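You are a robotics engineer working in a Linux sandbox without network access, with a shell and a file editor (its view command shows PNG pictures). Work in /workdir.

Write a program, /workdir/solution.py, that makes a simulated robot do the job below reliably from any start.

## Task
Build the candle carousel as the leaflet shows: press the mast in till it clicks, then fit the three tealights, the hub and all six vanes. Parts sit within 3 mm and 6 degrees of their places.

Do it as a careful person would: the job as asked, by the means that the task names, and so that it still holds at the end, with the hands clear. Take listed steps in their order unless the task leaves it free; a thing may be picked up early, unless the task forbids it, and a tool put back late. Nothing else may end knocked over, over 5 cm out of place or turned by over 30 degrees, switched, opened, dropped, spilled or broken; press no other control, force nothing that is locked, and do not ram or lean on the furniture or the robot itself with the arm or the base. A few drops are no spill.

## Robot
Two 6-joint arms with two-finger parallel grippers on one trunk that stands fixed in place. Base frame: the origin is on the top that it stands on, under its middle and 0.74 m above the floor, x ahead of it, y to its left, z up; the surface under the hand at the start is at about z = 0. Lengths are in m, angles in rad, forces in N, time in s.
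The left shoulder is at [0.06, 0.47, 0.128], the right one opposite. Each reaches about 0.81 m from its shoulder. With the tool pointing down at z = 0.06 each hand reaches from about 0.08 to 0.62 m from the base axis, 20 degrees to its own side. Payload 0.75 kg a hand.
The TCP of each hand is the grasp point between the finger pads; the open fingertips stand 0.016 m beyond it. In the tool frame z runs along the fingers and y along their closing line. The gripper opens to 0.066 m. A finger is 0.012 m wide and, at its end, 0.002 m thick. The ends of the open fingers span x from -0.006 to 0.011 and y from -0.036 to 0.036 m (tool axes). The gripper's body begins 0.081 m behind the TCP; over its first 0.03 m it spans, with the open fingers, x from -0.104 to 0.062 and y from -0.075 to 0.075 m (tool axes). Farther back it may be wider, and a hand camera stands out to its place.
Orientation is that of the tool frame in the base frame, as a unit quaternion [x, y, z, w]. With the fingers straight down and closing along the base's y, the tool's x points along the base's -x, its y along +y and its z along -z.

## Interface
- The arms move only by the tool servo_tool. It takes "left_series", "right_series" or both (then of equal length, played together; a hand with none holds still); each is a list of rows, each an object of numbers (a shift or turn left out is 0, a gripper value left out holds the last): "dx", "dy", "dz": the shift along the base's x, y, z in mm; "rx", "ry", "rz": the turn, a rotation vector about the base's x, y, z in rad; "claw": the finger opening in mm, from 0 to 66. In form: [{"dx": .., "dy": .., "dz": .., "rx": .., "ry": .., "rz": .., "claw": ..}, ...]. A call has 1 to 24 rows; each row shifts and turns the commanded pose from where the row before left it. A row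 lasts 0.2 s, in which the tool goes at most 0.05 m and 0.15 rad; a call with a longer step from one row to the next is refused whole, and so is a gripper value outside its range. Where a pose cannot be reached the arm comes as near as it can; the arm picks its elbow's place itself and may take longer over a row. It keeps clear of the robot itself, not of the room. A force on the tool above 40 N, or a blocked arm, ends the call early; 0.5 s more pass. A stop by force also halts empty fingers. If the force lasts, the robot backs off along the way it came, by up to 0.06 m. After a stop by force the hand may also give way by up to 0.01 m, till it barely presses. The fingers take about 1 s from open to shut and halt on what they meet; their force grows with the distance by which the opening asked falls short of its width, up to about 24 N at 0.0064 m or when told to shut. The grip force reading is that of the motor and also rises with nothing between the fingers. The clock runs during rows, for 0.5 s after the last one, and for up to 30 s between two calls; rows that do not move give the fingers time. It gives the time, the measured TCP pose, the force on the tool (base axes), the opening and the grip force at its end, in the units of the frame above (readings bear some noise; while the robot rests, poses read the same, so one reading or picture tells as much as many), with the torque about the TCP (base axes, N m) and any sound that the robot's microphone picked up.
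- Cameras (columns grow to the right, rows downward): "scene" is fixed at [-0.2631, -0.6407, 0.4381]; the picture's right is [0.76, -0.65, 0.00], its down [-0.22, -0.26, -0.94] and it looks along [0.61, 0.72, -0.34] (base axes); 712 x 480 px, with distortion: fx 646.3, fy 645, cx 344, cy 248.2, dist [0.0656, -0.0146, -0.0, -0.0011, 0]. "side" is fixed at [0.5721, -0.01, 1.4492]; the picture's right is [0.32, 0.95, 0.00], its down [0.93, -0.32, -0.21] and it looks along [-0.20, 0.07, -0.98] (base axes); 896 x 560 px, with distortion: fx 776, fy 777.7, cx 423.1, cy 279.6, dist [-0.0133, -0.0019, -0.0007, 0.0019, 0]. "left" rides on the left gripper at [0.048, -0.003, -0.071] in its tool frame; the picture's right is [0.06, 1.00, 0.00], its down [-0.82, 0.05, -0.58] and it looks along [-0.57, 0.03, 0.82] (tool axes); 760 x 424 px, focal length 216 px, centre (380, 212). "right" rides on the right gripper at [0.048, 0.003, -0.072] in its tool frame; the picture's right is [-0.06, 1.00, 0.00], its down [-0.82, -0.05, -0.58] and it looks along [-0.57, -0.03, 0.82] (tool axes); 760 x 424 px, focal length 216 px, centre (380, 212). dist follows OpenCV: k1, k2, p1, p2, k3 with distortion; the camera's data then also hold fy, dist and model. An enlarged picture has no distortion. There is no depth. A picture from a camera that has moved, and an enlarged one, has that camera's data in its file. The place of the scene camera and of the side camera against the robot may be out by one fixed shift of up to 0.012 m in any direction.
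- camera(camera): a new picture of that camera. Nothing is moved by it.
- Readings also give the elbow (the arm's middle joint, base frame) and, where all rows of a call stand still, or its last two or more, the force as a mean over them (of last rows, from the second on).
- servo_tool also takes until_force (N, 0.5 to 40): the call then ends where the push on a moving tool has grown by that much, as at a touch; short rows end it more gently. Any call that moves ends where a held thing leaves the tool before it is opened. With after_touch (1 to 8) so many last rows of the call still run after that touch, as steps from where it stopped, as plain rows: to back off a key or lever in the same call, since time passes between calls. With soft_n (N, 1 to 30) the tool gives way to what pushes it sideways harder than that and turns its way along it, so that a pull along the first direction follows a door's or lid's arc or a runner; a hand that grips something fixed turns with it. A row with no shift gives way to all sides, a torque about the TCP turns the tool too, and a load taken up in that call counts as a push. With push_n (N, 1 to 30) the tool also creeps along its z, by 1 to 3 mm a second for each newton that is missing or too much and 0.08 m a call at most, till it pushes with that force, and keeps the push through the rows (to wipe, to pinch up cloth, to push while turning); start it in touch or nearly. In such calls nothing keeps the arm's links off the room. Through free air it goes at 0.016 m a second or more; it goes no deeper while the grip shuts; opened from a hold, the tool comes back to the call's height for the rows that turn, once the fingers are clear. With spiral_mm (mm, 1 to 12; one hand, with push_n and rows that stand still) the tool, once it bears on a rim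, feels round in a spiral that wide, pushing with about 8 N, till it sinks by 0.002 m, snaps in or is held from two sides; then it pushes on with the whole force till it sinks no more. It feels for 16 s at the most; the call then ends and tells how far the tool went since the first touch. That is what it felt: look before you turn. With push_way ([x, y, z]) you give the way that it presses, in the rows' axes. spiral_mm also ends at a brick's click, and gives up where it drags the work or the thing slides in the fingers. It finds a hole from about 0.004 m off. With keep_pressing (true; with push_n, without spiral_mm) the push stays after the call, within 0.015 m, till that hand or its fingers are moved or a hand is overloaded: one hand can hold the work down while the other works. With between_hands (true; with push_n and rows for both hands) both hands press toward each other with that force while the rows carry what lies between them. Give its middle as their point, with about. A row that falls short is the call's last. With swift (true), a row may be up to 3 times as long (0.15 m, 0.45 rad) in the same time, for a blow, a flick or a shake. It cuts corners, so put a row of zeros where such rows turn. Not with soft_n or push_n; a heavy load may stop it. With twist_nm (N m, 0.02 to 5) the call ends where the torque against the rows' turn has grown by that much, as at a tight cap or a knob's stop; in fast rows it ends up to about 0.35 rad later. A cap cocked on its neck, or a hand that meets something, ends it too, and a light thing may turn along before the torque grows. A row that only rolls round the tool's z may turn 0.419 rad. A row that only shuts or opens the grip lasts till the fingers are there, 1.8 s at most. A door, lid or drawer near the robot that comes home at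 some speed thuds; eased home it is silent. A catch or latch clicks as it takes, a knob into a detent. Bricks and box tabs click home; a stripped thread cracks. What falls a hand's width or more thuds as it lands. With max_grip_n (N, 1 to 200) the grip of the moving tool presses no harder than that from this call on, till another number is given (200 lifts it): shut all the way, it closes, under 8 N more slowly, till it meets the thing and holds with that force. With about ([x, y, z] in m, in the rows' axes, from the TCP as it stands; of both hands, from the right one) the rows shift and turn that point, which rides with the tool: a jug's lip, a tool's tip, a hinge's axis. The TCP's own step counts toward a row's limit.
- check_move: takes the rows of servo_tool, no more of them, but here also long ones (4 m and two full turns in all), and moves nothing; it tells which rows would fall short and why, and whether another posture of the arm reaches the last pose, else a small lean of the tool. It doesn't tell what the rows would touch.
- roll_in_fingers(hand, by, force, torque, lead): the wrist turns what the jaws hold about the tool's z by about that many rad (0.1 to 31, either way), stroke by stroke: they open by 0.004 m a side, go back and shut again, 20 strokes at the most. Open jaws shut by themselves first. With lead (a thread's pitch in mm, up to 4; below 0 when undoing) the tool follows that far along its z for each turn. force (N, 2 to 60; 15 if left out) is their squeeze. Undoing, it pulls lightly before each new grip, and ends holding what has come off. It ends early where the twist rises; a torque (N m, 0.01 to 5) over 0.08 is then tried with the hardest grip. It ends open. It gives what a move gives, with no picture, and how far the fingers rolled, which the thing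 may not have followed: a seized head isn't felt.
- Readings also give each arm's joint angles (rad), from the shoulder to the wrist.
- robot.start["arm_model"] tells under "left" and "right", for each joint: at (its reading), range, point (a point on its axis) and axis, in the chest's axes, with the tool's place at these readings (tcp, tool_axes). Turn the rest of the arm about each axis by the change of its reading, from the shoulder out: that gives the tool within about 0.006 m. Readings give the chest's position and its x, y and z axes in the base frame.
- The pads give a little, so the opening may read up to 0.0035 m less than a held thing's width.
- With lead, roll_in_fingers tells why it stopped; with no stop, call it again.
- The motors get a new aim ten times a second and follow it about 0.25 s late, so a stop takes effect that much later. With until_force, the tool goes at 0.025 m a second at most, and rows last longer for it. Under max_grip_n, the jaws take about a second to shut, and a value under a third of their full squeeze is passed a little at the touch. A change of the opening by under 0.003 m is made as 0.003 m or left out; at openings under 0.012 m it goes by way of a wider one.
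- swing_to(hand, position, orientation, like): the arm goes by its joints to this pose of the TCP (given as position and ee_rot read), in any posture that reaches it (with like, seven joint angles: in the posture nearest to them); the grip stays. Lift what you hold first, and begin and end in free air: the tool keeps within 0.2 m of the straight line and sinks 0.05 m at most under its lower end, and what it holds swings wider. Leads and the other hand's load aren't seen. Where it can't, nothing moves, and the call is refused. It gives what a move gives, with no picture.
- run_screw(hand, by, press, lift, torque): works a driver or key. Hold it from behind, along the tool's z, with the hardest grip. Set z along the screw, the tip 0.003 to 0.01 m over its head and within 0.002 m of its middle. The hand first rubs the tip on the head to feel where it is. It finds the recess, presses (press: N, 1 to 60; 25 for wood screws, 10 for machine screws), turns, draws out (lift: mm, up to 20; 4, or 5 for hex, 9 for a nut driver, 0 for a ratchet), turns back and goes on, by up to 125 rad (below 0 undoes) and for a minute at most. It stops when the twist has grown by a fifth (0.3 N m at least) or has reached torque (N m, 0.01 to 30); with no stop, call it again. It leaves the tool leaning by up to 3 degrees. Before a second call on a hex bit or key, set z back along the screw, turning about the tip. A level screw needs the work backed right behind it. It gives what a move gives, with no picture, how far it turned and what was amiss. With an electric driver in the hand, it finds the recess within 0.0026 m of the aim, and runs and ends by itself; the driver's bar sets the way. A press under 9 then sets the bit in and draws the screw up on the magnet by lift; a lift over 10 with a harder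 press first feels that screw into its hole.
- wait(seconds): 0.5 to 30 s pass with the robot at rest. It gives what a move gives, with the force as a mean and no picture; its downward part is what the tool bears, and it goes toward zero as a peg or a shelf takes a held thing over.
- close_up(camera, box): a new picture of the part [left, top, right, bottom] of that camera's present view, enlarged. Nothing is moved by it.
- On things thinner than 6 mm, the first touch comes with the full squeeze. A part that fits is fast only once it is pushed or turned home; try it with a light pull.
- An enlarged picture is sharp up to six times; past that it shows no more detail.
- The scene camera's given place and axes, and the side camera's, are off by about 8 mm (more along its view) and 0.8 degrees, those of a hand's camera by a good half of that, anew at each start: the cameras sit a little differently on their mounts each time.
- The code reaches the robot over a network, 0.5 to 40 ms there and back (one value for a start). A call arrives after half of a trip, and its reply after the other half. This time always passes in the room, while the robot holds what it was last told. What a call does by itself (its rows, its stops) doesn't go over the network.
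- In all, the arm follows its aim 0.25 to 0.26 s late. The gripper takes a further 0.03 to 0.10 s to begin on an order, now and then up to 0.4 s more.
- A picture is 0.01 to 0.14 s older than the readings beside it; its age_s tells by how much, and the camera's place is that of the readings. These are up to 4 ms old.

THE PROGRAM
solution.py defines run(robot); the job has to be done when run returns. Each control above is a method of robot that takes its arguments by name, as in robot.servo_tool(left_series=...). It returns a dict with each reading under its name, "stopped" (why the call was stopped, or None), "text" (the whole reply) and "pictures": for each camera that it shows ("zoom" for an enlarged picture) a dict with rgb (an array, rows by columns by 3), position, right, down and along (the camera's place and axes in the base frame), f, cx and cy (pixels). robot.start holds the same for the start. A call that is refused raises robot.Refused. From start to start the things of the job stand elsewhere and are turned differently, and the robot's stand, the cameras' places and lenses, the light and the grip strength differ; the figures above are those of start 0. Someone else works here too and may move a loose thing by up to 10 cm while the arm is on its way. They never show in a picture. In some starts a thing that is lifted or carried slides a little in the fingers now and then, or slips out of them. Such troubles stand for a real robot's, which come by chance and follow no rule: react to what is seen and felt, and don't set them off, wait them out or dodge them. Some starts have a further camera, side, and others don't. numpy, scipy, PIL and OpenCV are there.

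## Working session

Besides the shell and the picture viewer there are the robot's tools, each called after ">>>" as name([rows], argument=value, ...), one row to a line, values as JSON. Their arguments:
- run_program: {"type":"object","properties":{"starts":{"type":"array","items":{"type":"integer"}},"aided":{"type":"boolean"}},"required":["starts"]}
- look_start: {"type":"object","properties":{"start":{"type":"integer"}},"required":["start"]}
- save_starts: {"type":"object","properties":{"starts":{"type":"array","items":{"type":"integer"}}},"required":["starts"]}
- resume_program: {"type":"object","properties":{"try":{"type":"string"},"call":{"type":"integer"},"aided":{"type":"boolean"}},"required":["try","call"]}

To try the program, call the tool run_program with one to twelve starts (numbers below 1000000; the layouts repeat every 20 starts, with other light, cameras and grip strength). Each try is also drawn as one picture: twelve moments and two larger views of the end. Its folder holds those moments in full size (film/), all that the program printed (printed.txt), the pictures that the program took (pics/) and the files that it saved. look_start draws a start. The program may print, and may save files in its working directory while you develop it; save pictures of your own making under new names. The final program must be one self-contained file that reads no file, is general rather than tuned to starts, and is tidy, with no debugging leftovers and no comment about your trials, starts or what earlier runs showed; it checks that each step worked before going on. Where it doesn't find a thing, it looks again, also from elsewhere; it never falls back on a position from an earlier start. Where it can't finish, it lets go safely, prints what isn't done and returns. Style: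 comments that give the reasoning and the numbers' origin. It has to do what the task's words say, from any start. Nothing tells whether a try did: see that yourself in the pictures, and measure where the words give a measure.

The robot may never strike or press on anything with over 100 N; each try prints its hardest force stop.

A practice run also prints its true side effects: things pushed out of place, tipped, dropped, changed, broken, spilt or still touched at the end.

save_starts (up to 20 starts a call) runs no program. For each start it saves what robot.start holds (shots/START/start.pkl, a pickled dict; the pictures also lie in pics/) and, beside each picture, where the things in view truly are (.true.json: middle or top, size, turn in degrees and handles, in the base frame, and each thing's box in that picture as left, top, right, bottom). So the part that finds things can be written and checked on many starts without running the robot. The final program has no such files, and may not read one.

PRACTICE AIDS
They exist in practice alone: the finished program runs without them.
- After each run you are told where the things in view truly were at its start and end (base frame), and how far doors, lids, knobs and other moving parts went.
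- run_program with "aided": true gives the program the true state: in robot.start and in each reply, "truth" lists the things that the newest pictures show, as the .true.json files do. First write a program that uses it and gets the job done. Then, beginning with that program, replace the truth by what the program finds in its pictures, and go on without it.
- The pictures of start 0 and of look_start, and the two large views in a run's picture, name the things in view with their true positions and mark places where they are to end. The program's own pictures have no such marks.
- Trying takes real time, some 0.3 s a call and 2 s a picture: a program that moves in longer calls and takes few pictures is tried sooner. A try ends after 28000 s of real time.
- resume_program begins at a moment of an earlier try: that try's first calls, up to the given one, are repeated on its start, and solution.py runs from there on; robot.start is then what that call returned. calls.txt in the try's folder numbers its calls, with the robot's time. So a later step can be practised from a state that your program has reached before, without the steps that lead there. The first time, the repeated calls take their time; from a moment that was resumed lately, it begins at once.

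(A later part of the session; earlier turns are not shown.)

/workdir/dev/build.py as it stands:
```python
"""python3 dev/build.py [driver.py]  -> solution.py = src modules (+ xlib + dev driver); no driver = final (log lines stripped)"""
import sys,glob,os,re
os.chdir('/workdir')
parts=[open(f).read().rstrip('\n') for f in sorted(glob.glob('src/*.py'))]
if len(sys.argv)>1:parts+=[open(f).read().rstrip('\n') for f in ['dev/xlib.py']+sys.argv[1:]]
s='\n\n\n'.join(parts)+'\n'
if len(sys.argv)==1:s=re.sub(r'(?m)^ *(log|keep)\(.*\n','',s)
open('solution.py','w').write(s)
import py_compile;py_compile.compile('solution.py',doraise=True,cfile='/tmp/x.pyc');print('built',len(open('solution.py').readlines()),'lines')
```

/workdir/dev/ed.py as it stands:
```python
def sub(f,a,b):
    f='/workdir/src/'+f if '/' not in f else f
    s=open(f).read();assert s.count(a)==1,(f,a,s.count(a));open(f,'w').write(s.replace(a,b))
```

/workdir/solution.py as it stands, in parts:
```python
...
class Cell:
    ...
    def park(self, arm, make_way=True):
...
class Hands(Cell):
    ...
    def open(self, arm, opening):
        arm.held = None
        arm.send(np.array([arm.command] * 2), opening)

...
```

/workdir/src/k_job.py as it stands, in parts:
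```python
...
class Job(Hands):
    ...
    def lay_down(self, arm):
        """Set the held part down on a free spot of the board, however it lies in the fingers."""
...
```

```bash
cd /workdir && sed -n 2060,2540p solution.py
```

```text
        for pair in sorted(pairs, key=lambda p: p.cost):
            if best and pair.cost >= best.cost or checks > 150:
                break
            for reach in (pair.pick, pair.placing):
                if reach not in room:
                    room[reach], checks = self.has_room(reach, thing), checks + 0.25
                if not room[reach]:
                    break
            else:
                if not best or pair.cost < best.cost:
                    checks += 1
                    if check(pair) and (not best or pair.cost < best.cost):
                        best = pair
        return best

    def spots(self, thing):
        """Free places on the board, in reach of both arms, to stand a part on."""
        corners = [apply(t.pose, t.shape.corners)[:, :2] for t in self.scene.standing() if t is not thing]
        others, spots = cKDTree(np.vstack(corners)), []
        for x, y in itertools.product((-0.13, -0.1, -0.06), np.arange(-0.2, 0.21, 0.04)):
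            free = min(others.query([x, y])[0], math.hypot(x - self.scene.base.pose[0, 3], y) - BASE_RADIUS * MM)
            if free > thing.shape.radius + 0.008:
                spots.append((abs(y) + 0.2 * max(0.05 - free, 0) / 0.05, x, y))
        return [Seat(self.scene.board, shift(x, y, BOARD_TOP) @ turn(Z, spin * DEG), 0.0, cost)
                for cost, x, y in sorted(spots)[:4] for spin in range(0, 360, 30)]

    def by_way_of_board(self, thing, seats, holding=None):
        """A pick, and a place to stand the part on from which another grasp can seat it."""
        onward = {}

        def leads_on(pair):
            spot = pair.placing.seat
            if spot not in onward and len(onward) < 16:
                pose, thing.pose = thing.pose, spot.pose
                onward[spot] = self.direct(thing, seats)
                thing.pose = pose
            return onward.get(spot) is not None

        return self.direct(thing, self.spots(thing), holding, leads_on)

    def meeting(self, giver, given, taker, taken, thing):
        """Where two hands can hold a part at once, with these grasps: (giver's reach, taker's reach), or None."""
        scene = self.scene
        # The hands face each other across the robot, and neither points upward.
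        z1, z2 = given.hold[:3, 2], taken.hold[:3, 2]
        across = unit(z1 - z2)
        down = unit(np.cross(across, np.cross(z1 + z2 + 0.01 * given.hold[:3, 0], across)))
        toward = SIDE[giver.side] * Y
        R = (MEETING_TURNS @ np.c_[toward, -Z, np.cross(toward, -Z)] @ np.c_[across, down, np.cross(across, down)].T)
        R = R[((R @ z1)[:, 2] < 0.2) & ((R @ z2)[:, 2] < 0.2)]
        middle = (giver.calibration.base[1, 3] + taker.calibration.base[1, 3]) / 2
        places = np.array(list(itertools.product((-0.17, -0.11, -0.03), middle + np.arange(-2, 3) * 0.11,
                                                 (0.08, 0.13, 0.2, 0.27))))
        places = places[np.minimum(scene.cloud().query(places)[0], scene.room_gap(places)) > 0.05]
        poses = np.tile(np.eye(4), (len(places), len(R), 1, 1))
        poses[..., :3, :3], poses[..., :3, 3] = R, places[:, None] - R @ thing.shape.centre
        poses = poses.reshape(-1, 4, 4)
        hands = (giver, given), (taker, taken)
        # Low is better: what slips from there stays near.
        cost = 4 * poses[:, 2, 3] + self.whim(len(poses))
        cost += sum(awkwardness(arm.angles(poses @ grasp.hold, 1)) for arm, grasp in hands)
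        order = np.argsort(cost)[:min(600, np.isfinite(cost).sum())]
        for batch in np.split(order, range(40, len(order), 40)):
            q = np.array([arm.angles(np.array([poses[batch] @ g.hold, poses[batch] @ g.hold @ shift(z=-HOVER)]), 1)
                          for arm, g in hands])
            free = np.abs(q[:, 0] - q[:, 1]).max((0, 2)) < 0.8
            for (arm, grasp), angles in zip(hands, q):
                if free.any():
                    free[free] = scene.arm_gap(arm, angles[:, free], beside(grasp), False, False).min(0) > ROUTE_MARGIN
            for k in np.flatnonzero(free):
                pose, points = poses[batch[k]], apply(poses[batch[k]], thing.shape.outposts())
                balls = [arm_balls(arm, q[i, 0, k], beside(grasp), False) for i, (arm, grasp) in enumerate(hands)]
                if (min(scene.room_gap(points).min(), scene.cloud().query(points)[0].min()) > ROUTE_MARGIN + 4 * MM
                        and min(ball_gap(*(b[:LINK_BALLS] for b in balls[i]), *balls[1 - i]) for i in (0, 1)) > 0.01):
                    both = (Reach(giver, given, pose @ given.hold, q[0, 0, k], cost[batch[k]]),
                            Reach(taker, taken, pose @ taken.hold, q[1, 1, k], 0))
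                    both[0].opening, both[1].opening = beside(given), beside(taken)
                    return both
        return None

    def from_hand_to_hand(self, thing, seats, holding=None, twice=False):
        """A pick for one hand (or the grasp it is `holding`), and a placing for the other, that can meet.

        A vane whose shank the first grasp blocks is passed `twice`: first to a pinch on its petal.
        """
        grasps, pairs = grasps_of(thing.name), []
        seating, on_petal = [g for g in grasps if g.seats], [g for g in grasps if g.width < 3 * MM]
        for giver in [holding.arm] if holding else self.arms:
            picks = [holding] if holding else self.picks(giver, thing, grasps, 14)
            placings = picks and self.placings(giver if twice else giver.other, thing, seating, seats)
            if twice and placings:
                last = min(placings, key=lambda reach: reach.cost)
                placings = [Reach(giver.other, g, None, None, last.cost + g.cost + penalty(thing, giver.other, g),
                                  last.seat) for g in on_petal if hands_apart(g, last.grasp)]
            pairs += [Pair(pick, placing) for pick in picks for placing in placings]
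        pairs = (p for p in sorted(pairs, key=lambda p: p.cost) if hands_apart(p.pick.grasp, p.placing.grasp))
        best = None
        for count, pair in enumerate(itertools.islice(pairs, 25)):
            if best and (count > 5 or pair.cost + 0.8 > best.cost):
                break
            pair.meeting = self.meeting(pair.pick.arm, pair.pick.grasp, pair.placing.arm, pair.placing.grasp, thing)
            if pair.meeting and (not best or pair.cost < best.cost):
                best = pair
        return best

    def plan(self, thing, seats, holding=None):
        """How to get a part nearer to its seat: in one grasp if possible, else in two."""
        pair = self.direct(thing, seats, holding) if not holding or holding.grasp.seats else None
        if not pair and thing.shape in (TEALIGHT, HUB) and (not holding or holding.grasp.seats):
            pair = self.by_way_of_board(thing, seats, holding)
        return (pair or self.from_hand_to_hand(thing, seats, holding)
                or (self.from_hand_to_hand(thing, seats, holding, True) if thing.shape is VANE else None))

    def drag(self, arm, tool, angle):
        """Angles that carry a tool round the mast, as far toward `angle` as the arm can go and draw back from.

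        Also gives how far the hub then turns: the open fingers travel about 12 degrees before they meet the shank.
        """
        play = math.copysign(12 * DEG, angle)
        spins = np.linspace(0, angle + play, 2 + int(abs(angle + play) / 0.1))
        tools = np.array([about_mast(spin) @ tool for spin in spins])
        q = arm.angles(np.array([tools, tools @ shift(z=-HOVER)]), 1)
        steady = np.abs(np.diff(q, axis=1, prepend=q[:, :1])).max((0, 2)) < 0.3
        count = np.cumprod(steady).sum()
        if count:
            centres, radii = arm_balls(arm, q[:, :count])
            count = np.cumprod((self.scene.room_gap(centres) - radii).min((0, 2)) > 0.01).sum()
        spin = spins[max(count - 1, 0)]
        return q[0, 1:count], spin - play if abs(spin) > abs(play) else 0.0

    def crank(self, arms, angle):
        """The best reach round a seated vane's shank for turning the hub by about `angle`, or None."""
        options = []
        for arm, vane in itertools.product(arms, self.scene.seated("vane")):
            for reach in reaches(arm, [g for g in grasps_of("vane") if g.seats], vane.pose, 0):
                done = abs(self.drag(arm, reach.tool, angle)[1])
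                reach.cost, reach.vane = reach.cost + 3 * (abs(angle) - done), vane
                if done > min(abs(angle) / 2, 0.3):
                    options.append(reach)
        best = cheapest(options, lambda reach: self.has_room(reach, reach.vane), 1)
        return best[0] if best else None


# --------------------------------------------------------------------------
# Picking up, handing over and putting in place, each checked by eye
# --------------------------------------------------------------------------

POSTURE_DOUBT = prior(np.array([1, 1, 0.7]) * MM, 0.5 * DEG)    # how far two postures of the calibrated arms disagree
GRIP_DOUBT = prior(np.array([0.8, 0.5, 0.8]) * MM, np.array([1.5, 3, 2.5]) * DEG)     # in the tool's axes
# How a thing may have moved unseen. The fingers fix it across their faces, but it may slide between them.
ANY_WAY = prior(6 * MM, 9 * DEG)
ON_THE_TABLE = prior(np.array([6, 6, 1.5]) * MM, np.array([2, 2, 9]) * DEG)
IN_THE_FINGERS = prior(np.array([6, 1, 6]) * MM, np.array([3, 10, 6]) * DEG)
EMPTY = 0.4 * MM        # shut fingers read less than this; on a petal they read 0.8 mm


class Lost(Trouble):
    """A part is not where it was believed to be."""

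    def __init__(self, thing):
        super().__init__("the %s is not where it was" % thing.name)
        self.thing = thing


@contextlib.contextmanager
def trying(reach, thing):
    """If something goes wrong within, that grasp is avoided from then on."""
    try:
        yield
    except Trouble:
        thing.shunned.add((reach.arm, reach.grasp))
        raise


def expect_at(reach, thing, distance, angle):
    """A grasp was checked for room only where the part was believed to be."""
    if np.any(np.array(apart(reach.tool, thing.pose @ reach.grasp.hold)) > (distance, angle)):
        raise Trouble("the %s has shifted" % thing.name)


def loosened(information, by):
    """A belief after some more doubt has come in."""
    return np.linalg.inv(np.linalg.inv(information + prior(0.005, 0.15)) + np.linalg.inv(by))


def turned_belief(information, R):
    both = np.kron(np.eye(2), R)
    return both @ information @ both.T


def is_home(thing, seat):
    """Within the 3 mm and 6 degrees allowed, less the error of a measurement (and a vane's droop)."""
    distance, angle = pose_change(thing.shape, seat.pose, thing.pose)
    if thing.shape is VANE:
        return distance < 2.2 * MM and angle < 4.5 * DEG
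    return distance < 2.7 * MM and angle < 5 * DEG


def offset(thing, seat):
    """Where the end of a part that goes in first is, from where it will be."""
    return apply(thing.pose, thing.shape.entry) - apply(seat.pose, thing.shape.entry)


def has_entered(thing, seat):
    """Whether a peg or the needle is so far in that the part will stay when it is let go."""
    x, y, z = offset(thing, seat)
    return z < seat.depth - 0.006 and math.hypot(x, y) < 0.005


def in_slot(thing, seat):
    """Whether a vane has its peg at least partly in a slot."""
    distance, angle = pose_change(thing.shape, seat.pose, thing.pose)
    return thing.shape is VANE and distance < PEG_LENGTH * MM and angle < 20 * DEG


def is_missing(view, pose, others):
    """Whether a view shows that there is no vane at a pose: under 30 % of it has its colours (else over 55 %)."""
    petal = np.array([(x, y, 0) for x in range(18, 60, 6) for y in (-6, 0, 6)]) * MM
    points = apply(pose, np.vstack([np.linspace((14, 0, 7), (35, 0, 7), 8) * MM, apply(PETAL, petal)]))
    pixels, depth = view.project(points)
    seen = view.inside(pixels, depth) & view.unhidden(points, others)
    if seen.sum() < 6:
        return False
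    # Look 2 mm around each point, as a petal may be seen edge-on.
    around = (0.002 * view.f / depth[seen])[:, None, None] * np.array([(0, 0), (1, 0), (-1, 0), (0, 1), (0, -1)])
    rgb = view.sample(pixels[seen, None] + around)
    return np.maximum(likeness(PINK, rgb, view.cast), likeness(WOOD, rgb, view.cast)).max(1).mean() < 0.3


class Hands(Cell):
    def __init__(self, robot):
        super().__init__(robot)
        self.planner = Planner(self.scene)

    def close_look(self, arm, thing):
        return self.look(arm, thing.middle, thing.shape.radius + 0.008)

    def refit(self, thing, views, belief, slack=ANY_WAY, riders=()):
        """Fit a thing near where it is believed to be, then with more slack.

        Gives the share of its outline that is found, or 0 if it isn't there.
        """
        movers, things = [thing, *riders], self.scene.things
        expected = [mover.pose for mover in movers]
        best = Fit(), expected, belief
        for reaches, belief in (((3, 2, 1.5, 1), belief), ((10, 7, 4, 2.5, 1.5, 1), loosened(belief, slack))):
            for mover, pose in zip(movers, expected):
                mover.pose = pose
            fit = fit_edges([(view, thing) for view in views], movers, things, reaches, belief)
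            if fit.share > best[0].share + 0.1 * (best[0].share > thing.shape.least_share):
                best = fit, [mover.pose for mover in movers], belief
            if fit.share > 0.8:
                break
        fit, poses, belief = best
        found = fit.share > thing.shape.least_share and fit.count >= 25
        for mover, pose in zip(movers, poses if found else expected):
            mover.pose = pose
        if found:
            thing.information = fit.information + belief
        return fit.share * found

    def sight(self, arm, thing, slack=ANY_WAY):
        return self.refit(thing, [self.close_look(arm, thing)], loosened(thing.information, POSTURE_DOUBT), slack)

    def sight_held(self, arm, view=None):
        """Measure how the part lies in the fingers."""
        thing, view = arm.held, view or self.close_look(arm, arm.held)
        if abs(arm.opening - arm.gripped) > 2.5 * MM:   # the fingers have got onto another part of it, or off it
            raise Lost(thing)
        belief, slack = (turned_belief(doubt, arm.pose[:3, :3]) for doubt in (GRIP_DOUBT, IN_THE_FINGERS))
        for swung in (0, 20, -20, 40, -40) if arm.opening > EMPTY else (0,):
            thing.pose = arm.pose @ shift(*TIP) @ turn(Y, swung * DEG) @ shift(*-TIP) @ arm.grip
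            if self.refit(thing, [view], belief, slack):
                before, arm.grip = arm.grip, inverse(arm.pose) @ thing.pose
                slide = apply(arm.grip, thing.shape.entry) - apply(before, thing.shape.entry)
                arm.unsure |= np.linalg.norm(slide) > 2.5 * MM
                return
        thing.pose = arm.pose @ arm.grip
        raise Lost(thing)

    def show(self, arm):
        """Let the other hand look at a held part from the side.

        A hand's own camera sees little of what it holds, and may misjudge by 3 mm how far off that is.
        """
        thing, arm.unsure = arm.held, False
        goal = self.viewpoint(arm.other, thing, 0.14, (0, 75), [(arm.pose @ arm.calibration.mount)[:3, 3]])
        if goal is not None:
            with contextlib.suppress(Trouble):
                self.travel(arm.other, goal, meeting=True)
                thing.information = turned_belief(IN_THE_FINGERS, arm.pose[:3, :3])
                if self.sight(arm.other, thing) and self.sight(arm, thing):
                    arm.grip = inverse(arm.pose) @ thing.pose
                thing.pose = arm.pose @ arm.grip

    def match_rotor(self, view, spin):
        """Fit the rotor from a trial turn. Gives the share of its slots' and shanks' edges found, and the fitted turn.

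        The hub's rim looks the same at any turn, and the petals wobble too much to count.
        """
        rotor = self.scene.rotor()
        trial = [Thing(t.name, t.shape, about_mast(spin) @ t.pose) for t in rotor]
        things = trial + [t for t in self.scene.things if t not in rotor]
        belief = prior(1 * MM, np.array([1.5, 1.5, 6]) * DEG)
        fit = fit_edges([(view, t) for t in trial], trial, things, (5, 3, 1.5), belief)
        found = [m["good"][m["in_hole"] if m["thing"] is trial[0] else m["outline"] & (m["colours"] == WOOD)]
                 for m in fit.matches]
        return sum(map(np.sum, found)) / (sum(map(len, found)) + 3), wrapped(yaw(trial[0].pose) - yaw(rotor[0].pose))

    def sight_rotor(self, arm, view=None):
        """Measure the hub on its needle, where it tips by two degrees and spins at a touch. Gives its turn."""
        scene = self.scene
        scene.reseat()
        hub, *vanes = scene.rotor()
        before, view = yaw(hub.pose), view or self.close_look(arm, hub)
        # The right turn finds some 90 % of the edges, a wrong one under 45 %, and one that is
        # off by whole slots up to 85 %. A greater turn has to fit clearly better than a smaller one.
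        share, spin = self.match_rotor(view, 0)
        for trial in (7, -7, 14, -14, 21, -21, 28, -28):
            if share < 0.8:
                match = self.match_rotor(view, trial * DEG)
                share, spin = max((share, spin), match, key=lambda m: m[0] - 0.2 * abs(m[1]))
        # Only a vane that is seen not to be there is a reason to think that it has gone round by whole slots.
        others, spins = [t for t in scene.things if t not in vanes], spin + np.arange(6) * 60 * DEG
        possible = [trial for trial in spins
                    if not any(is_missing(view, about_mast(trial) @ vane.pose, others) for vane in vanes)]
        if spin not in possible:
            other = max((self.match_rotor(view, trial) for trial in possible), default=(0, 0))
            if other[0] > max(share + 0.1, 0.75):
                share, spin = other
        scene.spin_rotor(spin * (share > 0.45))
        belief = prior(1 * MM, 1.5 * DEG)
        if not self.refit(hub, [view], belief, prior(3 * MM, np.array([5, 5, 1]) * DEG), vanes) and share < 0.45:
            raise Lost(hub)
        scene.note_spin()
        return wrapped(yaw(hub.pose) - before)

    def expect_rotor(self, arm, view=None):
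        if abs(self.sight_rotor(arm, view)) > 10 * DEG:
            raise Trouble("the hub has turned")

    def await_rotor(self, arm):
        """Watch the hub till it has come to rest."""
        for count in range(10):
            if count:
                arm.call(self.robot.wait, seconds=1.0)
            if abs(self.sight_rotor(arm)) < (2 if count else 4) * DEG:
                break
        self.scene.reseat()

    def shut(self, arm, width):
        """Close the fingers; tells whether they have met something of this width."""
        arm.send(np.array([arm.command] * 2), 0.0)
        # The pads give by up to 3.5 mm.
        return max(width - 0.0045, EMPTY) < arm.opening < width + 0.003

    def open(self, arm, opening):
        arm.held = None
        arm.send(np.array([arm.command] * 2), opening)

    def let_go(self, arm, opening):
        self.open(arm, opening)
        self.draw_back(arm)

    def draw_back(self, arm):
        """Back out along the fingers. Near the end of the arm's reach, lean a little or stop short."""
        start = arm.pose
        arm.go(start @ shift(z=-0.012), 0.006, rest=0)
        leans = [(0, 0)] + [(angle, azimuth) for angle in (4, 8) for azimuth in range(0, 360, 45)]
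        goals = np.array([start @ shift(*TIP - back * Z) @ turn(heading(azimuth), angle * DEG) @ shift(*-TIP)
                          for back in (HOVER, 0.035, 0.025) for angle, azimuth in leans])
        in_reach = np.abs(arm.angles(goals) - arm.q).max(1) < 0.8
        arm.go(goals[np.argmax(in_reach)], 0.02)

    def set_down(self, arm, drop, opening):
        """Lower the held part and let go; by steps, as it may hang lower than it is believed to."""
        start = arm.pose
        for depth in np.linspace(0, drop, 1 + math.ceil(drop / 0.01))[1:]:
            arm.go(shift(z=-depth) @ start, 0.005)
            if arm.pose[2, 3] > start[2, 3] - depth + 0.004:
                break
        self.let_go(arm, opening)

    def reach_in(self, reach, thing):
        """From the hover, bring the open fingers round a part. Tells whether they have got there."""
        arm, tool = reach.arm, thing.pose @ reach.grasp.hold
        arm.go(tool @ shift(z=-0.014), 0.02, within=1 * MM)
        arm.go(tool, 0.006, within=1.3 * MM)
        return arm.miss(tool) < 3 * MM

    def take(self, reach, thing):
        arm = reach.arm
        with trying(reach, thing):
            if not (self.reach_in(reach, thing) and self.shut(arm, reach.grasp.width)):
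                self.let_go(arm, reach.opening)
                raise Trouble("the fingers missed the " + thing.name)
        # The closing fingers draw the part to their middle.
        grip = inverse(arm.pose) @ thing.pose
        grip[1, 3] -= apply(grip @ reach.grasp.hold, TIP)[1]
        arm.held, arm.grip, arm.grasp, arm.gripped, arm.unsure = thing, grip, reach.grasp, arm.opening, False
        thing.pose = arm.pose @ grip

    def pick(self, reach, thing):
        arm = reach.arm
        with trying(reach, thing):
            self.travel(arm, reach.hover, reach.opening)
        # A poor fit, or three failed grasps, may mean that the part was taken to lie the wrong way up.
        share = self.sight(arm, thing, ON_THE_TABLE)
        if share < thing.shape.least_share + 0.13 * (not thing.seen_closely) or len(thing.shunned) >= 3:
            raise Lost(thing)
        expect_at(reach, thing, 0.005, 8 * DEG)
        self.take(reach, thing)
        lying, low = thing.pose, arm.pose[2, 3]
        try:
            with trying(reach, thing):
                arm.go(shift(z=0.004) @ arm.pose, 0.004, rest=0)
                arm.go(shift(z=LIFT - 0.004) @ arm.pose, 0.012)
                self.sight_held(arm)
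        except Trouble:
            # Nothing is carried off that hangs in the fingers who knows how. It is sought where it was, first.
            self.set_down(arm, max(arm.pose[2, 3] - low, 0) * (arm.opening > EMPTY), reach.opening)
            thing.pose = lying
            raise Trouble("the %s slipped" % thing.name) from None

    def hand_over(self, giving, taking):
        giver, taker, thing = giving.arm, taking.arm, giving.arm.held
        self.travel(giver, giving.hover)
        with trying(taking, thing):
            self.travel(taker, taking.hover, taking.opening, meeting=True)
            if not self.sight(taker, thing):
                raise Lost(thing)
        giver.grip = inverse(giver.pose) @ thing.pose
        expect_at(taking, thing, 0.008, 12 * DEG)
        self.take(taking, thing)
        self.let_go(giver, giving.opening)
        self.sight_held(taker)

    def aim(self, arm, seat):
        """One picture of the held part and its seat: what is off in the calibration then cancels."""
        scene, thing, over, support = self.scene, arm.held, arm.pose, seat.support
        scene.reseat()
        if thing.shape is HUB and support.shape is MAST:
            # The hub hides the needle below it, so draw it aside, away from the camera.
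            with contextlib.suppress(Trouble):
                arm.go(shift(*-0.042 * unit(over[:3, 0] * [1, 1, 0]) + 0.005 * Z) @ over, 0.02)
        view = self.look(arm, (apply(seat.pose, thing.shape.entry) + thing.middle) / 2, 0.065)
        self.sight_held(arm, view)
        if arm.unsure and support is not scene.board:
            self.show(arm)
        if support.shape is HUB:
            self.expect_rotor(arm, view)
            # The peg will right the hub; and should it have drawn the hub up, it has to push it down again.
            seen, known = (apply(pose, HUB_TOP * MM * Z) for pose in (support.pose, support.seat.pose))
            support.pose = shift(*np.clip(seen - known, -0.002, 0.002)) @ support.seat.pose
        elif support is not scene.board:
            # Where it is too much hidden, its known place is good to a millimetre as well.
            self.refit(support, [view], prior(np.array([1, 1, 0.5]) * MM, 0.2 * DEG))

    def lower(self, arm, seat, height, step, within=None, aside=0.0):
        """Take the held part to this height over its seat, and so far aside along its x."""
        goal = shift(z=height) @ seat.pose @ shift(x=aside) @ inverse(arm.grip)
        arm.go(goal, step, within, apply(arm.grip, arm.held.shape.entry))

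    def enter(self, arm, seat):
        """Get the held part into its seat; if it stays on the rim or slips off it, look and aim again."""
        thing = arm.held
        # The camera looks along a held vane, and sees its peg up to 2 mm farther from the hub's middle than it is.
        for aside in np.array([0.5, 0.8, 1.8, -0.5]) * MM * (thing.shape is VANE):
            self.aim(arm, seat)
            if np.linalg.norm(offset(thing, seat)[:2]) > 0.01:
                self.lower(arm, seat, seat.depth + OVER, 0.02)
            self.lower(arm, seat, seat.depth + 0.003, 0.008, 0.9 * MM, aside)
            # The arm gives about 1 mm per newton, so a part on the rim is pressed with some 6 N only.
            self.lower(arm, seat, max(seat.depth - 0.007, -0.001), 0.003, aside=aside)
            if offset(thing, seat)[2] < max(seat.depth - 0.003, 0.003) and self.push_down(arm, seat):
                return
            arm.go(shift(z=seat.depth + 0.01 - offset(thing, seat)[2]) @ arm.pose, 0.006)
            arm.unsure = True
        raise Trouble("the %s doesn't go in" % thing.name)

    def push_down(self, arm, seat):
```

```bash
cd /workdir && sed -n 2540,3030p solution.py
```

```text
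    def push_down(self, arm, seat):
        """Aim below the seat, which presses by as many newtons as millimetres. Tells whether the part is in."""
        # A vane may jam at any height, and the hub tips away under it by a millimetre.
        aims = {VANE: (-0.003, -0.007), HUB: (-0.001, -0.005), MAST: (-0.001,), TEALIGHT: ()}[arm.held.shape]
        for height in aims if seat.depth else ():
            with contextlib.suppress(Trouble):
                self.lower(arm, seat, height, 0.003)
            if not has_entered(arm.held, seat):
                return False
            if offset(arm.held, seat)[2] < 0.001:
                break
        if arm.held.shape not in (VANE, HUB) or not seat.depth:
            return True
        # The readings would be the same if the part had given way between the fingers; and it would fall far.
        try:
            self.sight_held(arm)
        except Lost:
            return offset(arm.held, seat)[2] < 0.003
        return has_entered(arm.held, seat)

    def press_home(self, arm):
        """Push the mast down till its catch is heard; such a push fit takes 30 N at the most."""
        for force in (18, 24, 30):
            if not arm.snapped:
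                arm.call(self.robot.servo_tool, **{arm.side + "_series": [{}] * 7}, push_n=force, push_way=[0, 0, -1])
        arm.anchor()

    def place(self, reach):
        """Put the held part in its seat and open the fingers."""
        arm, seat, thing = reach.arm, reach.seat, reach.arm.held
        self.travel(arm, reach.hover)
        arm.snapped = False
        self.enter(arm, seat)
        if thing.shape is MAST:
            # It may have clicked even if the push breaks off, and must not be pulled at then.
            with contextlib.suppress(Trouble):
                self.press_home(arm)
        self.open(arm, reach.opening)
        thing.pose, thing.shunned = seat.pose, set()

    def press_again(self, vane):
        """Push a vane on into its slot; pulling it out would lift the hub off with it. Gives the arm."""
        grasps = [g for g in grasps_of("vane") if g.seats]
        reach = min((r for arm in self.arms for r in self.planner.picks(arm, vane, grasps, 1)),
                    key=lambda r: r.cost, default=None)
        if not reach:
            raise Trouble("a vane that stands too high is out of reach")
        arm, local = reach.arm, inverse(vane.seat.pose) @ vane.pose
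        self.travel(arm, reach.hover, reach.opening)
        self.expect_rotor(arm)
        vane.pose = vane.seat.pose @ local
        self.sight(arm, vane)
        self.take(reach, vane)
        with contextlib.suppress(Trouble):
            self.lower(arm, vane.seat, -0.007, 0.003)
        self.let_go(arm, reach.opening)
        return arm

    def second_look(self, arm, thing, views):
        """Add a close view of a thing from another side."""
        for arm in (arm, arm.other):
            goal = self.viewpoint(arm, thing, 0.07, unlike=[view.pose[:3, 3] for view in views])
            if goal is not None and not arm.held:
                with contextlib.suppress(Trouble):
                    self.travel(arm, goal)
                    return views.append(self.seat_look(arm, thing))

    def seat_look(self, arm, thing):
        """A close view of a seated part; of a vane, together with the hub."""
        if thing.shape is VANE:
            return self.look(arm, apply(thing.pose, 0.02 * X), 0.075)
        return self.close_look(arm, thing)

    def sits(self, arm, thing):
        """Whether a part is home in its seat. Raises Lost if it is gone."""
        views = [self.seat_look(arm, thing)]
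        for again in (False, True):
            self.scene.reseat()
            if again:
                self.second_look(arm, thing, views)
            if thing.shape is VANE:     # it is judged against the hub as the same picture shows it
                views = views[-1:]
                self.sight_rotor(views[0].arm, views[0])
            found = self.refit(thing, views, prior(np.array([0.8, 0.8, 1.5]) * MM, 2 * DEG))
            if found and is_home(thing, thing.seat):
                return True
        if not found:
            raise Lost(thing)
        return False

    def drag_rotor(self, arm, angle):
        """With the open fingers round a seated vane, turn the hub. Caged so, it neither jams nor runs on."""
        path, done = self.planner.drag(arm, arm.pose, angle)
        if len(path):
            for q in path[[len(path) // 2, -1]]:
                if ball_gap(*arm_balls(arm, q), *arm_balls(arm.other, arm.other.q)) < ARMS_APART:
                    self.park(arm.other, make_way=False)
            arm.follow(path, rest=2)
            self.scene.spin_rotor(done)

    def turn_rotor(self, arms, angle):
        reach = self.planner.crank(arms, angle)
        if not reach:
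            raise Trouble("the hub can't be turned")
        arm = reach.arm
        if arm.other.held:
            self.park(arm.other)
        self.travel(arm, reach.hover, reach.opening)
        self.expect_rotor(arm)
        if self.reach_in(reach, reach.vane):
            self.drag_rotor(arm, angle)
        self.draw_back(arm)
        self.await_rotor(arm)


# --------------------------------------------------------------------------
# The job: the leaflet's steps in their order, and what to do when one fails
# --------------------------------------------------------------------------

KIT = {"mast": 1, "tealight": 3, "hub": 1, "vane": 6}     # in the leaflet's order
RESTS_ON = {"hub": "mast", "vane": "hub"}
TRIES_A_PART = 6


class Job(Hands):
    def __init__(self, robot):
        super().__init__(robot)
        self.leads = []             # places where a part has gone missing
        self.rotor_in_doubt = False
        self.vain_searches = collections.Counter()
        self.inspected = set()      # kinds of parts that have been seen complete

    def facing(self, arm):
        """The direction from the mast to an arm's shoulder."""
        x, y = (arm.calibration.base - BASE_POSE)[:2, 3]
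        return math.atan2(y, x)

    def nearest_first(self, place):
        return sorted(self.arms, key=lambda arm: np.linalg.norm(arm.pose[:3, 3] - place))

    def free_seats(self, name):
        """Where a part of a kind can go now; the round mast and hub can do so in many turns."""
        scene = self.scene
        if name in RESTS_ON and not scene.seated(RESTS_ON[name]):
            return []
        if name == "mast":
            local = shift(z=(BASE_HEIGHT - SOCKET_DEPTH) * MM)
            return [Seat(scene.base, local @ turn(Z, k * 30 * DEG), SOCKET_DEPTH * MM) for k in range(12)]
        if name == "hub":
            # At best with a slot 30 degrees to either side of the left arm, which fits most vanes.
            local = shift(z=(MAST_LENGTH - NEEDLE_LENGTH) * MM) @ turn(Z, self.facing(self.left) + 30 * DEG)
            return [Seat(scene.seated("mast")[0], local @ turn(Z, k * 20 * DEG), NEEDLE_LENGTH * MM, 0.2 * (k % 3 > 0))
                    for k in range(18)]
        support, places, depth = ((scene.base, POCKETS, POCKET_DEPTH) if name == "tealight"
                                  else (scene.seated("hub")[0], SLOTS, PEG_LENGTH))
        seats = [Seat(support, local, depth * MM) for local in places
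                 if not any(np.allclose(local, part.seat.local) for part in scene.seated(name))]
        if name == "vane" and scene.seated(name):
            # An arm reaches the slots within some 40 degrees of its own side; others have to be brought there.
            for direction in [self.facing(arm) + aside * DEG for arm in self.arms for aside in (-25, 0, 25)]:
                spin, seat = min(((wrapped(direction - yaw(s.pose)), s) for s in seats if not s.spin),
                                 key=lambda entry: abs(entry[0]))
                if abs(spin) > 15 * DEG:
                    seats.append(Seat(support, seat.local, seat.depth, 0.6 + 0.3 * abs(spin), spin))
        return seats

    def missing(self):
        return {name: count - sum(part.name == name for part in self.scene.parts) for name, count in KIT.items()}

    def take_stock(self, views, **region):
        """Add the missing parts that some views show. Gives places where others may be."""
        found, hints = find_parts(views, self.scene, self.missing(), list(self.scene.parts), **region)
        self.scene.parts += found
        for part in found:
            part.seen_closely = bool(region)
        # A part that was lost sight of may be in its place after all.
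        for part in [part for name in ("tealight", "hub", "vane") for part in found if part.name == name]:
            part.seat = next((seat for seat in self.free_seats(part.name)
                              if not seat.spin and (is_home(part, seat) or in_slot(part, seat))), None)
            if part.seat and part.shape is HUB:
                self.scene.note_spin()
        return [hint for hint in hints if all(np.linalg.norm(hint - part.middle) > 0.03 for part in self.scene.parts)]

    def look_around(self, place):
        """Look for missing parts round a place, from up to four sides. Gives places where others may be."""
        marker, views, hints = Thing("place", VANE, shift(*place - VANE.centre)), [], []
        arms = [arm for arm in self.nearest_first(place) if not arm.held]
        # A part may have stayed on the rotor, and the mast may be standing.
        top = 0.22 if place[2] > 0.075 or not (self.scene.seated("mast") or self.scene.loose("mast")) else 0.075
        for back in (0.16, 0.14, 0.1, 0.1):
            for lean, arm in itertools.product(((0, 30), (45, 45)), arms):
                goal = self.viewpoint(arm, marker, back, lean, [view.pose[:3, 3] for view in views])
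                if goal is not None:
                    with contextlib.suppress(Trouble):
                        self.travel(arm, goal, WIDE_OPEN)
                        views.append(self.look(arm))
                        break
            if len(views) >= 2:
                self.drop_absent(views)
                hints = self.take_stock(views, low=place[:2] - 0.17, high=np.r_[place[:2] + 0.17, top])
                if not any(self.missing().values()):
                    break
        return hints

    def follow_up(self, places):
        """Look round some places, and round those that this leads to, till nothing is missing; six at the most."""
        visited = []
        while places and any(self.missing().values()) and len(visited) < 6:
            place, *places = places
            if all(np.linalg.norm(place - other) > 0.05 for other in visited):
                visited.append(place)
                places += self.look_around(place)

    def drop_absent(self, views):
        """Forget the loose parts that should show well in some views and don't."""
        for part in self.scene.loose():
            trial, others = copy.copy(part), [t for t in self.scene.things if t is not part]
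            near = [view for view in views if np.linalg.norm(view.pose[:3, 3] - part.middle) < 0.33]
            fit = fit_edges([(view, trial) for view in near], [trial], others, (3, 2, 1.5), prior(1.5 * MM, 2 * DEG))
            if fit.count > 120 and fit.share < 0.37:
                self.scene.parts.remove(part)

    def search(self, name):
        """Look over the whole table from new places, and then closely wherever it shows a trace of a missing part."""
        self.vain_searches[name] += 1
        missed = self.missing()[name]
        postures = SURVEY + self.scene.rng.uniform(-1, 1, np.shape(SURVEY)) * [0.03, 0.03, 0.01, 15, 5, 5]
        views = [view for arm in self.arms for view in self.sweep(arm, postures)]
        self.drop_absent(views)
        self.follow_up(self.take_stock(views))
        self.vain_searches[name] -= self.missing()[name] < missed

    def seek_rotor(self):
        """Look for the hub on its needle from several sides, before believing that it has come off."""
        self.rotor_in_doubt = False
        hub, eyes = self.scene.rotor()[0], []
        for arm in 3 * [arm for arm in self.arms if not arm.held]:
            goal = self.viewpoint(arm, hub, 0.11, unlike=eyes)
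            if goal is not None:
                with contextlib.suppress(Trouble):
                    self.travel(arm, goal)
                    eyes.append((arm.pose @ arm.calibration.mount)[:3, 3])
                    return self.await_rotor(arm)
        if eyes:
            self.write_off(hub)

    def choose(self, name):
        """The loose part of a kind to go next, and the plan for it.

        Those on top go first, then those near the mast, which the petals would later be in the way of.
        """
        def covered(part):
            points = apply(part.pose, part.shape.skin(4)[0]) + 0.008 * Z
            return any(other.shape.distance(apply(inverse(other.pose), points)).min() < 0
                       for other in self.scene.loose() if other is not part)

        seats = self.free_seats(name)
        parts = sorted(self.scene.loose(name),
                       key=lambda part: covered(part) + 0.1 * len(part.shunned) + np.linalg.norm(part.middle[:2]))
        for hemmed_in, part in itertools.product((False, True), parts):
            part.hemmed_in = hemmed_in
            pair = self.planner.plan(part, seats)
            if pair:
                return part, pair
        # Perhaps it only seems so, and a closer look shows it to lie otherwise.
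        raise Lost(min(self.scene.loose(name), key=lambda p: np.linalg.det(p.information)))

    def fetch(self, name):
        """Pick up the next part of a kind; the hub is turned first, while both hands are free. Gives the arm."""
        for _ in range(4):
            part, pair = self.choose(name)
            if not pair.placing.seat.spin:
                break
            self.turn_rotor(self.arms, pair.placing.seat.spin)
        self.pick(pair.pick, part)
        return pair.pick.arm

    def deliver(self, arm):
        """Bring the held part to its seat, or to a place from which that can be done."""
        part = arm.held
        for _ in range(6):
            holding = Reach(arm, Grasp(inverse(arm.grip), arm.grasp.width, seats=arm.grasp.seats), None, None, 0)
            pair = self.planner.plan(part, self.free_seats(part.name), holding)
            if not pair:
                break
            if pair.meeting:
                self.hand_over(*pair.meeting)
                arm = arm.other
            elif pair.placing.seat.spin:
                self.turn_rotor([arm.other], pair.placing.seat.spin)
            else:
                self.place(pair.placing)
                return self.release(arm, part, pair.placing.seat)
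        self.lay_down(arm)

    def release(self, arm, part, seat):
        """Draw back from a placed part, and count it as done only if it is seen to sit."""
        scene = self.scene
        part.information = prior(1.5 * MM, np.array([0.5, 0.5, 3]) * DEG)
        if seat.support is not scene.board and (part.shape is not MAST or arm.snapped):
            part.seat = self.free_seats("mast")[0] if part.shape is MAST else seat
        self.draw_back(arm)
        if part in scene.rotor():
            self.await_rotor(arm)
        if part.seat and part.shape is MAST:
            # Once it has clicked it is locked, and must not be pulled at whatever the picture says.
            with contextlib.suppress(Lost):
                part.doubtful = not self.sits(arm, part)
        elif part.seat:
            self.check(arm, part)
        scene.reseat()

    def check(self, arm, part):
        """See to it that a seated part is home, or else no longer counts as seated."""
        for presses_left in (2, 1, 0):
            part.doubtful = not self.sits(arm, part)
            if part.doubtful and not in_slot(part, part.seat):
                part.seat = None
                raise Trouble("the %s doesn't sit in its place" % part.name)
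            if not (part.doubtful and presses_left):
                return
            with contextlib.suppress(Trouble):
                arm = self.press_again(part)

    def inspect(self, name):
        """Look over all the parts of a kind once more: fitting one may have disturbed another."""
        for part in self.scene.seated(name):
            self.check(self.watcher(part), part)
            self.scene.reseat()
        self.inspected.add(name)

    def watcher(self, part):
        """An arm whose camera has a part in view; one is brought there if need be."""
        arms = self.nearest_first(part.middle)
        for arm in arms:
            if self.in_view(arm, part):
                return arm
        for arm in arms:
            goal = self.viewpoint(arm, part, 0.1)
            if goal is not None:
                self.travel(arm, goal, WIDE_OPEN)
                return arm
        raise Trouble("the %s can't be looked at" % part.name)

    def lay_down(self, arm):
        """Set the held part down on a free spot of the board, however it lies in the fingers."""
        part, scene = arm.held, self.scene
        others = cKDTree(np.vstack([apply(t.pose, t.shape.skin(6)[0])[:, :2] for t in scene.standing()]))
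        options = []
        for x, y, spin, lean in itertools.product((-0.12, -0.06, 0, 0.06), np.arange(-0.36, 0.37, 0.04),
                                                  range(0, 360, 45), (0, 30)):
            tool = frame(rot(spin * DEG * Z) @ DOWN @ rot(lean * DEG * Y), (x, y, 0))
            points = apply(tool, np.vstack([apply(arm.grip, part.shape.outposts()), TIP]))
            # Room all round lets it be picked up again; the lower it can be let go, the better.
            room = min(others.query(points[:, :2])[0].min(), (BOARD_HALF - np.abs(points[:, :2])).min() + 0.01,
                       np.linalg.norm(points[:, :2] - BASE_POSE[:2, 3], axis=1).min() - BASE_RADIUS * MM)
            tool[2, 3] = BOARD_TOP + 0.002 - points[:, 2].min()
            options.append((np.ptp(points[:, 2]) - 2 * min(room, 0.03) + 0.02 * abs(y), tool))
        for _, tool in sorted(options, key=lambda option: option[0]):
            q = arm.angles(np.array([shift(z=0.08) @ tool, tool, tool @ shift(z=-HOVER)]), 1)
            if (np.abs(q - q[1]).max() < 0.8 and scene.arm_gap(arm, q[:1], other=False)[0] > ROUTE_MARGIN
                    and scene.hand_gap(tool, WIDE_OPEN, scene.standing()) > 0):
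                break
        else:
            raise Trouble("there is no room to lay the %s down" % part.name)
        self.travel(arm, q[0])
        self.set_down(arm, arm.pose[2, 3] - tool[2, 3], min(arm.opening + 0.025, WIDE_OPEN))
        self.write_off(part)

    def write_off(self, part):
        """Forget where a part is, and note where to look for it."""
        scene = self.scene
        for thing in scene.rotor() if part.shape is HUB and part.seat else [part]:
            scene.parts.remove(thing)
        if scene.seated("hub") and part.middle[2] > 0.14 and np.linalg.norm(part.middle[:2]) < 0.12:
            self.leads.append(np.r_[part.middle[:2], 0.17])     # it may have been caught on the rotor
        self.leads.append(np.r_[part.middle[:2], 0.025])

    def get_clear(self):
        """After a step has broken off, take the hands straight out of any tight place."""
        for arm in sorted(self.arms, key=lambda arm: bool(arm.held)):
            if self.scene.arm_gap(arm, arm.q[None])[0] < 0:
                with contextlib.suppress(Trouble):
                    if not arm.held:
                        self.let_go(arm, min(arm.opening + 0.004, WIDE_OPEN))
                    elif self.scene.arm_gap(arm, arm.q[None], other=False)[0] < 0:
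                        arm.go(shift(z=0.02) @ arm.pose, 0.006)

    def note_drop(self, arm):
        """A part has slipped out. If that was right over a seat, it may well have dropped into it."""
        part = arm.held
        self.open(arm, min(arm.gripped + 0.007, WIDE_OPEN))
        self.inspected.clear()      # it may have fallen on what was finished
        for seat in self.free_seats(part.name):
            if not seat.spin and math.hypot(*offset(part, seat)[:2]) < 0.008:
                part.pose = seat.pose
                return self.release(arm, part, seat)
        self.write_off(part)

    def resume(self, arm):
        """Go on with the part that a hand should hold; it may have slid, or slipped out."""
        try:
            self.sight_held(arm)
        except Lost:
            if arm.opening > EMPTY:
                return self.lay_down(arm)
            return self.note_drop(arm)
        # After several setbacks with one hold, it is better to begin anew.
        if self.planner.setbacks % 5 == 4:
            return self.lay_down(arm)
        self.deliver(arm)

    def advance(self, name):
        """Do what comes next toward having all parts of a kind in place."""
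        holder = next((arm for arm in self.arms if arm.held), None)
        if self.rotor_in_doubt:
            self.seek_rotor()
        elif holder:
            self.resume(holder)
        elif self.leads:
            leads, self.leads = self.leads, []
            self.follow_up(leads)
        elif len(self.scene.seated(name)) == KIT[name]:
            self.inspect(name)
        elif self.scene.loose(name) and (self.vain_searches[name] or not self.missing()[name]):
            self.deliver(self.fetch(name))
        else:       # at once, as later the petals may be in the way of what is found
            self.search(name)

    def next_step(self, tries):
        """The first kind of part that still needs work and hasn't been given up; None at the end."""
        for name, count in KIT.items():
            complete = len(self.scene.seated(name)) == count
            if not complete or (count > 1 and name not in self.inspected):
                if tries[name] < TRIES_A_PART * count + 8 and self.vain_searches[name] < 3:
                    return name
                if not complete and name in RESTS_ON.values():
                    break
        return None

    def assemble(self):
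        tries = collections.Counter()
        while name := self.next_step(tries):
            tries[name] += 1
            fitted = len(self.scene.seated(name))
            try:
                self.advance(name)
                if len(self.scene.seated(name)) > fitted:
                    self.planner.setbacks = 0
            except Exception as trouble:    # besides Trouble, a fit to a useless picture may fail in its arithmetic
                self.planner.setbacks += 1
                lost = trouble.thing if isinstance(trouble, Lost) else None
                if lost in self.scene.seated("hub"):
                    self.rotor_in_doubt = True
                elif lost in self.scene.standing():
                    self.write_off(lost)
                self.get_clear()

    def build(self):
        self.follow_up(self.take_stock(self.survey()))
        self.assemble()

    def finish(self):
        """Leave the hands empty and clear of the work, and say what is not done."""
        for arm in self.arms:
            with contextlib.suppress(Trouble):
                if arm.held:
                    self.lay_down(arm)
        for arm in self.arms:
            with contextlib.suppress(Trouble):
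                self.park(arm)
        for name, count in KIT.items():
            seated = self.scene.seated(name)
            if len(seated) < count:
                print("Not done: %d of %d %s(s) not fitted." % (count - len(seated), count, name))
            if any(part.doubtful for part in seated):
                print("Not sure: a %s may not be quite home." % name)


def run(robot):
    job = Job(robot)
    try:
        job.build()
    except Trouble as trouble:
        print("Stopped early:", trouble)
    job.finish()
```

```bash
cd /workdir
python3 - <<'EOF'
exec(open('/workdir/dev/ed.py').read())
sub('k_job.py', '''        for arm in self.arms:
            with contextlib.suppress(Trouble):
                if arm.held:
                    self.lay_down(arm)
        for arm in self.arms:
            with contextlib.suppress(Trouble):
                self.park(arm)
''', '''        for _ in range(2):      # what can't be laid down from where a hand is may be from where it parks
            for arm in self.arms:
                with contextlib.suppress(Trouble):
                    if arm.held:
                        self.lay_down(arm)
            for arm in self.arms:
                with contextlib.suppress(Trouble):
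                    self.park(arm)
''')
EOF
python3 dev/build.py && python3 dev/lint.py; tail -32 solution.py; grep -nE "open\(|pickle|truth|log\(|keep\(" solution.py | grep -v "np.log\|self.open(\|def open" ; cp solution.py dev/final_0725.py; md5sum solution.py
```

```text
built 3026 lines
unused def run 3020
long []
                    self.write_off(lost)
                self.get_clear()

    def build(self):
        self.follow_up(self.take_stock(self.survey()))
        self.assemble()

    def finish(self):
        """Leave the hands empty and clear of the work, and say what is not done."""
        for _ in range(2):      # what can't be laid down from where a hand is may be from where it parks
            for arm in self.arms:
                with contextlib.suppress(Trouble):
                    if arm.held:
                        self.lay_down(arm)
            for arm in self.arms:
                with contextlib.suppress(Trouble):
                    self.park(arm)
        for name, count in KIT.items():
            seated = self.scene.seated(name)
            if len(seated) < count:
                print("Not done: %d of %d %s(s) not fitted." % (count - len(seated), count, name))
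            if any(part.doubtful for part in seated):
                print("Not sure: a %s may not be quite home." % name)


def run(robot):
    job = Job(robot)
    try:
        job.build()
    except Trouble as trouble:
        print("Stopped early:", trouble)
    job.finish()
464:    """log(R/G) and log(B/G), which hardly change with brightness; +8 tames the grain in shadows."""
7a99c1581720fc2257e72d2eea0d16b3  solution.py
```

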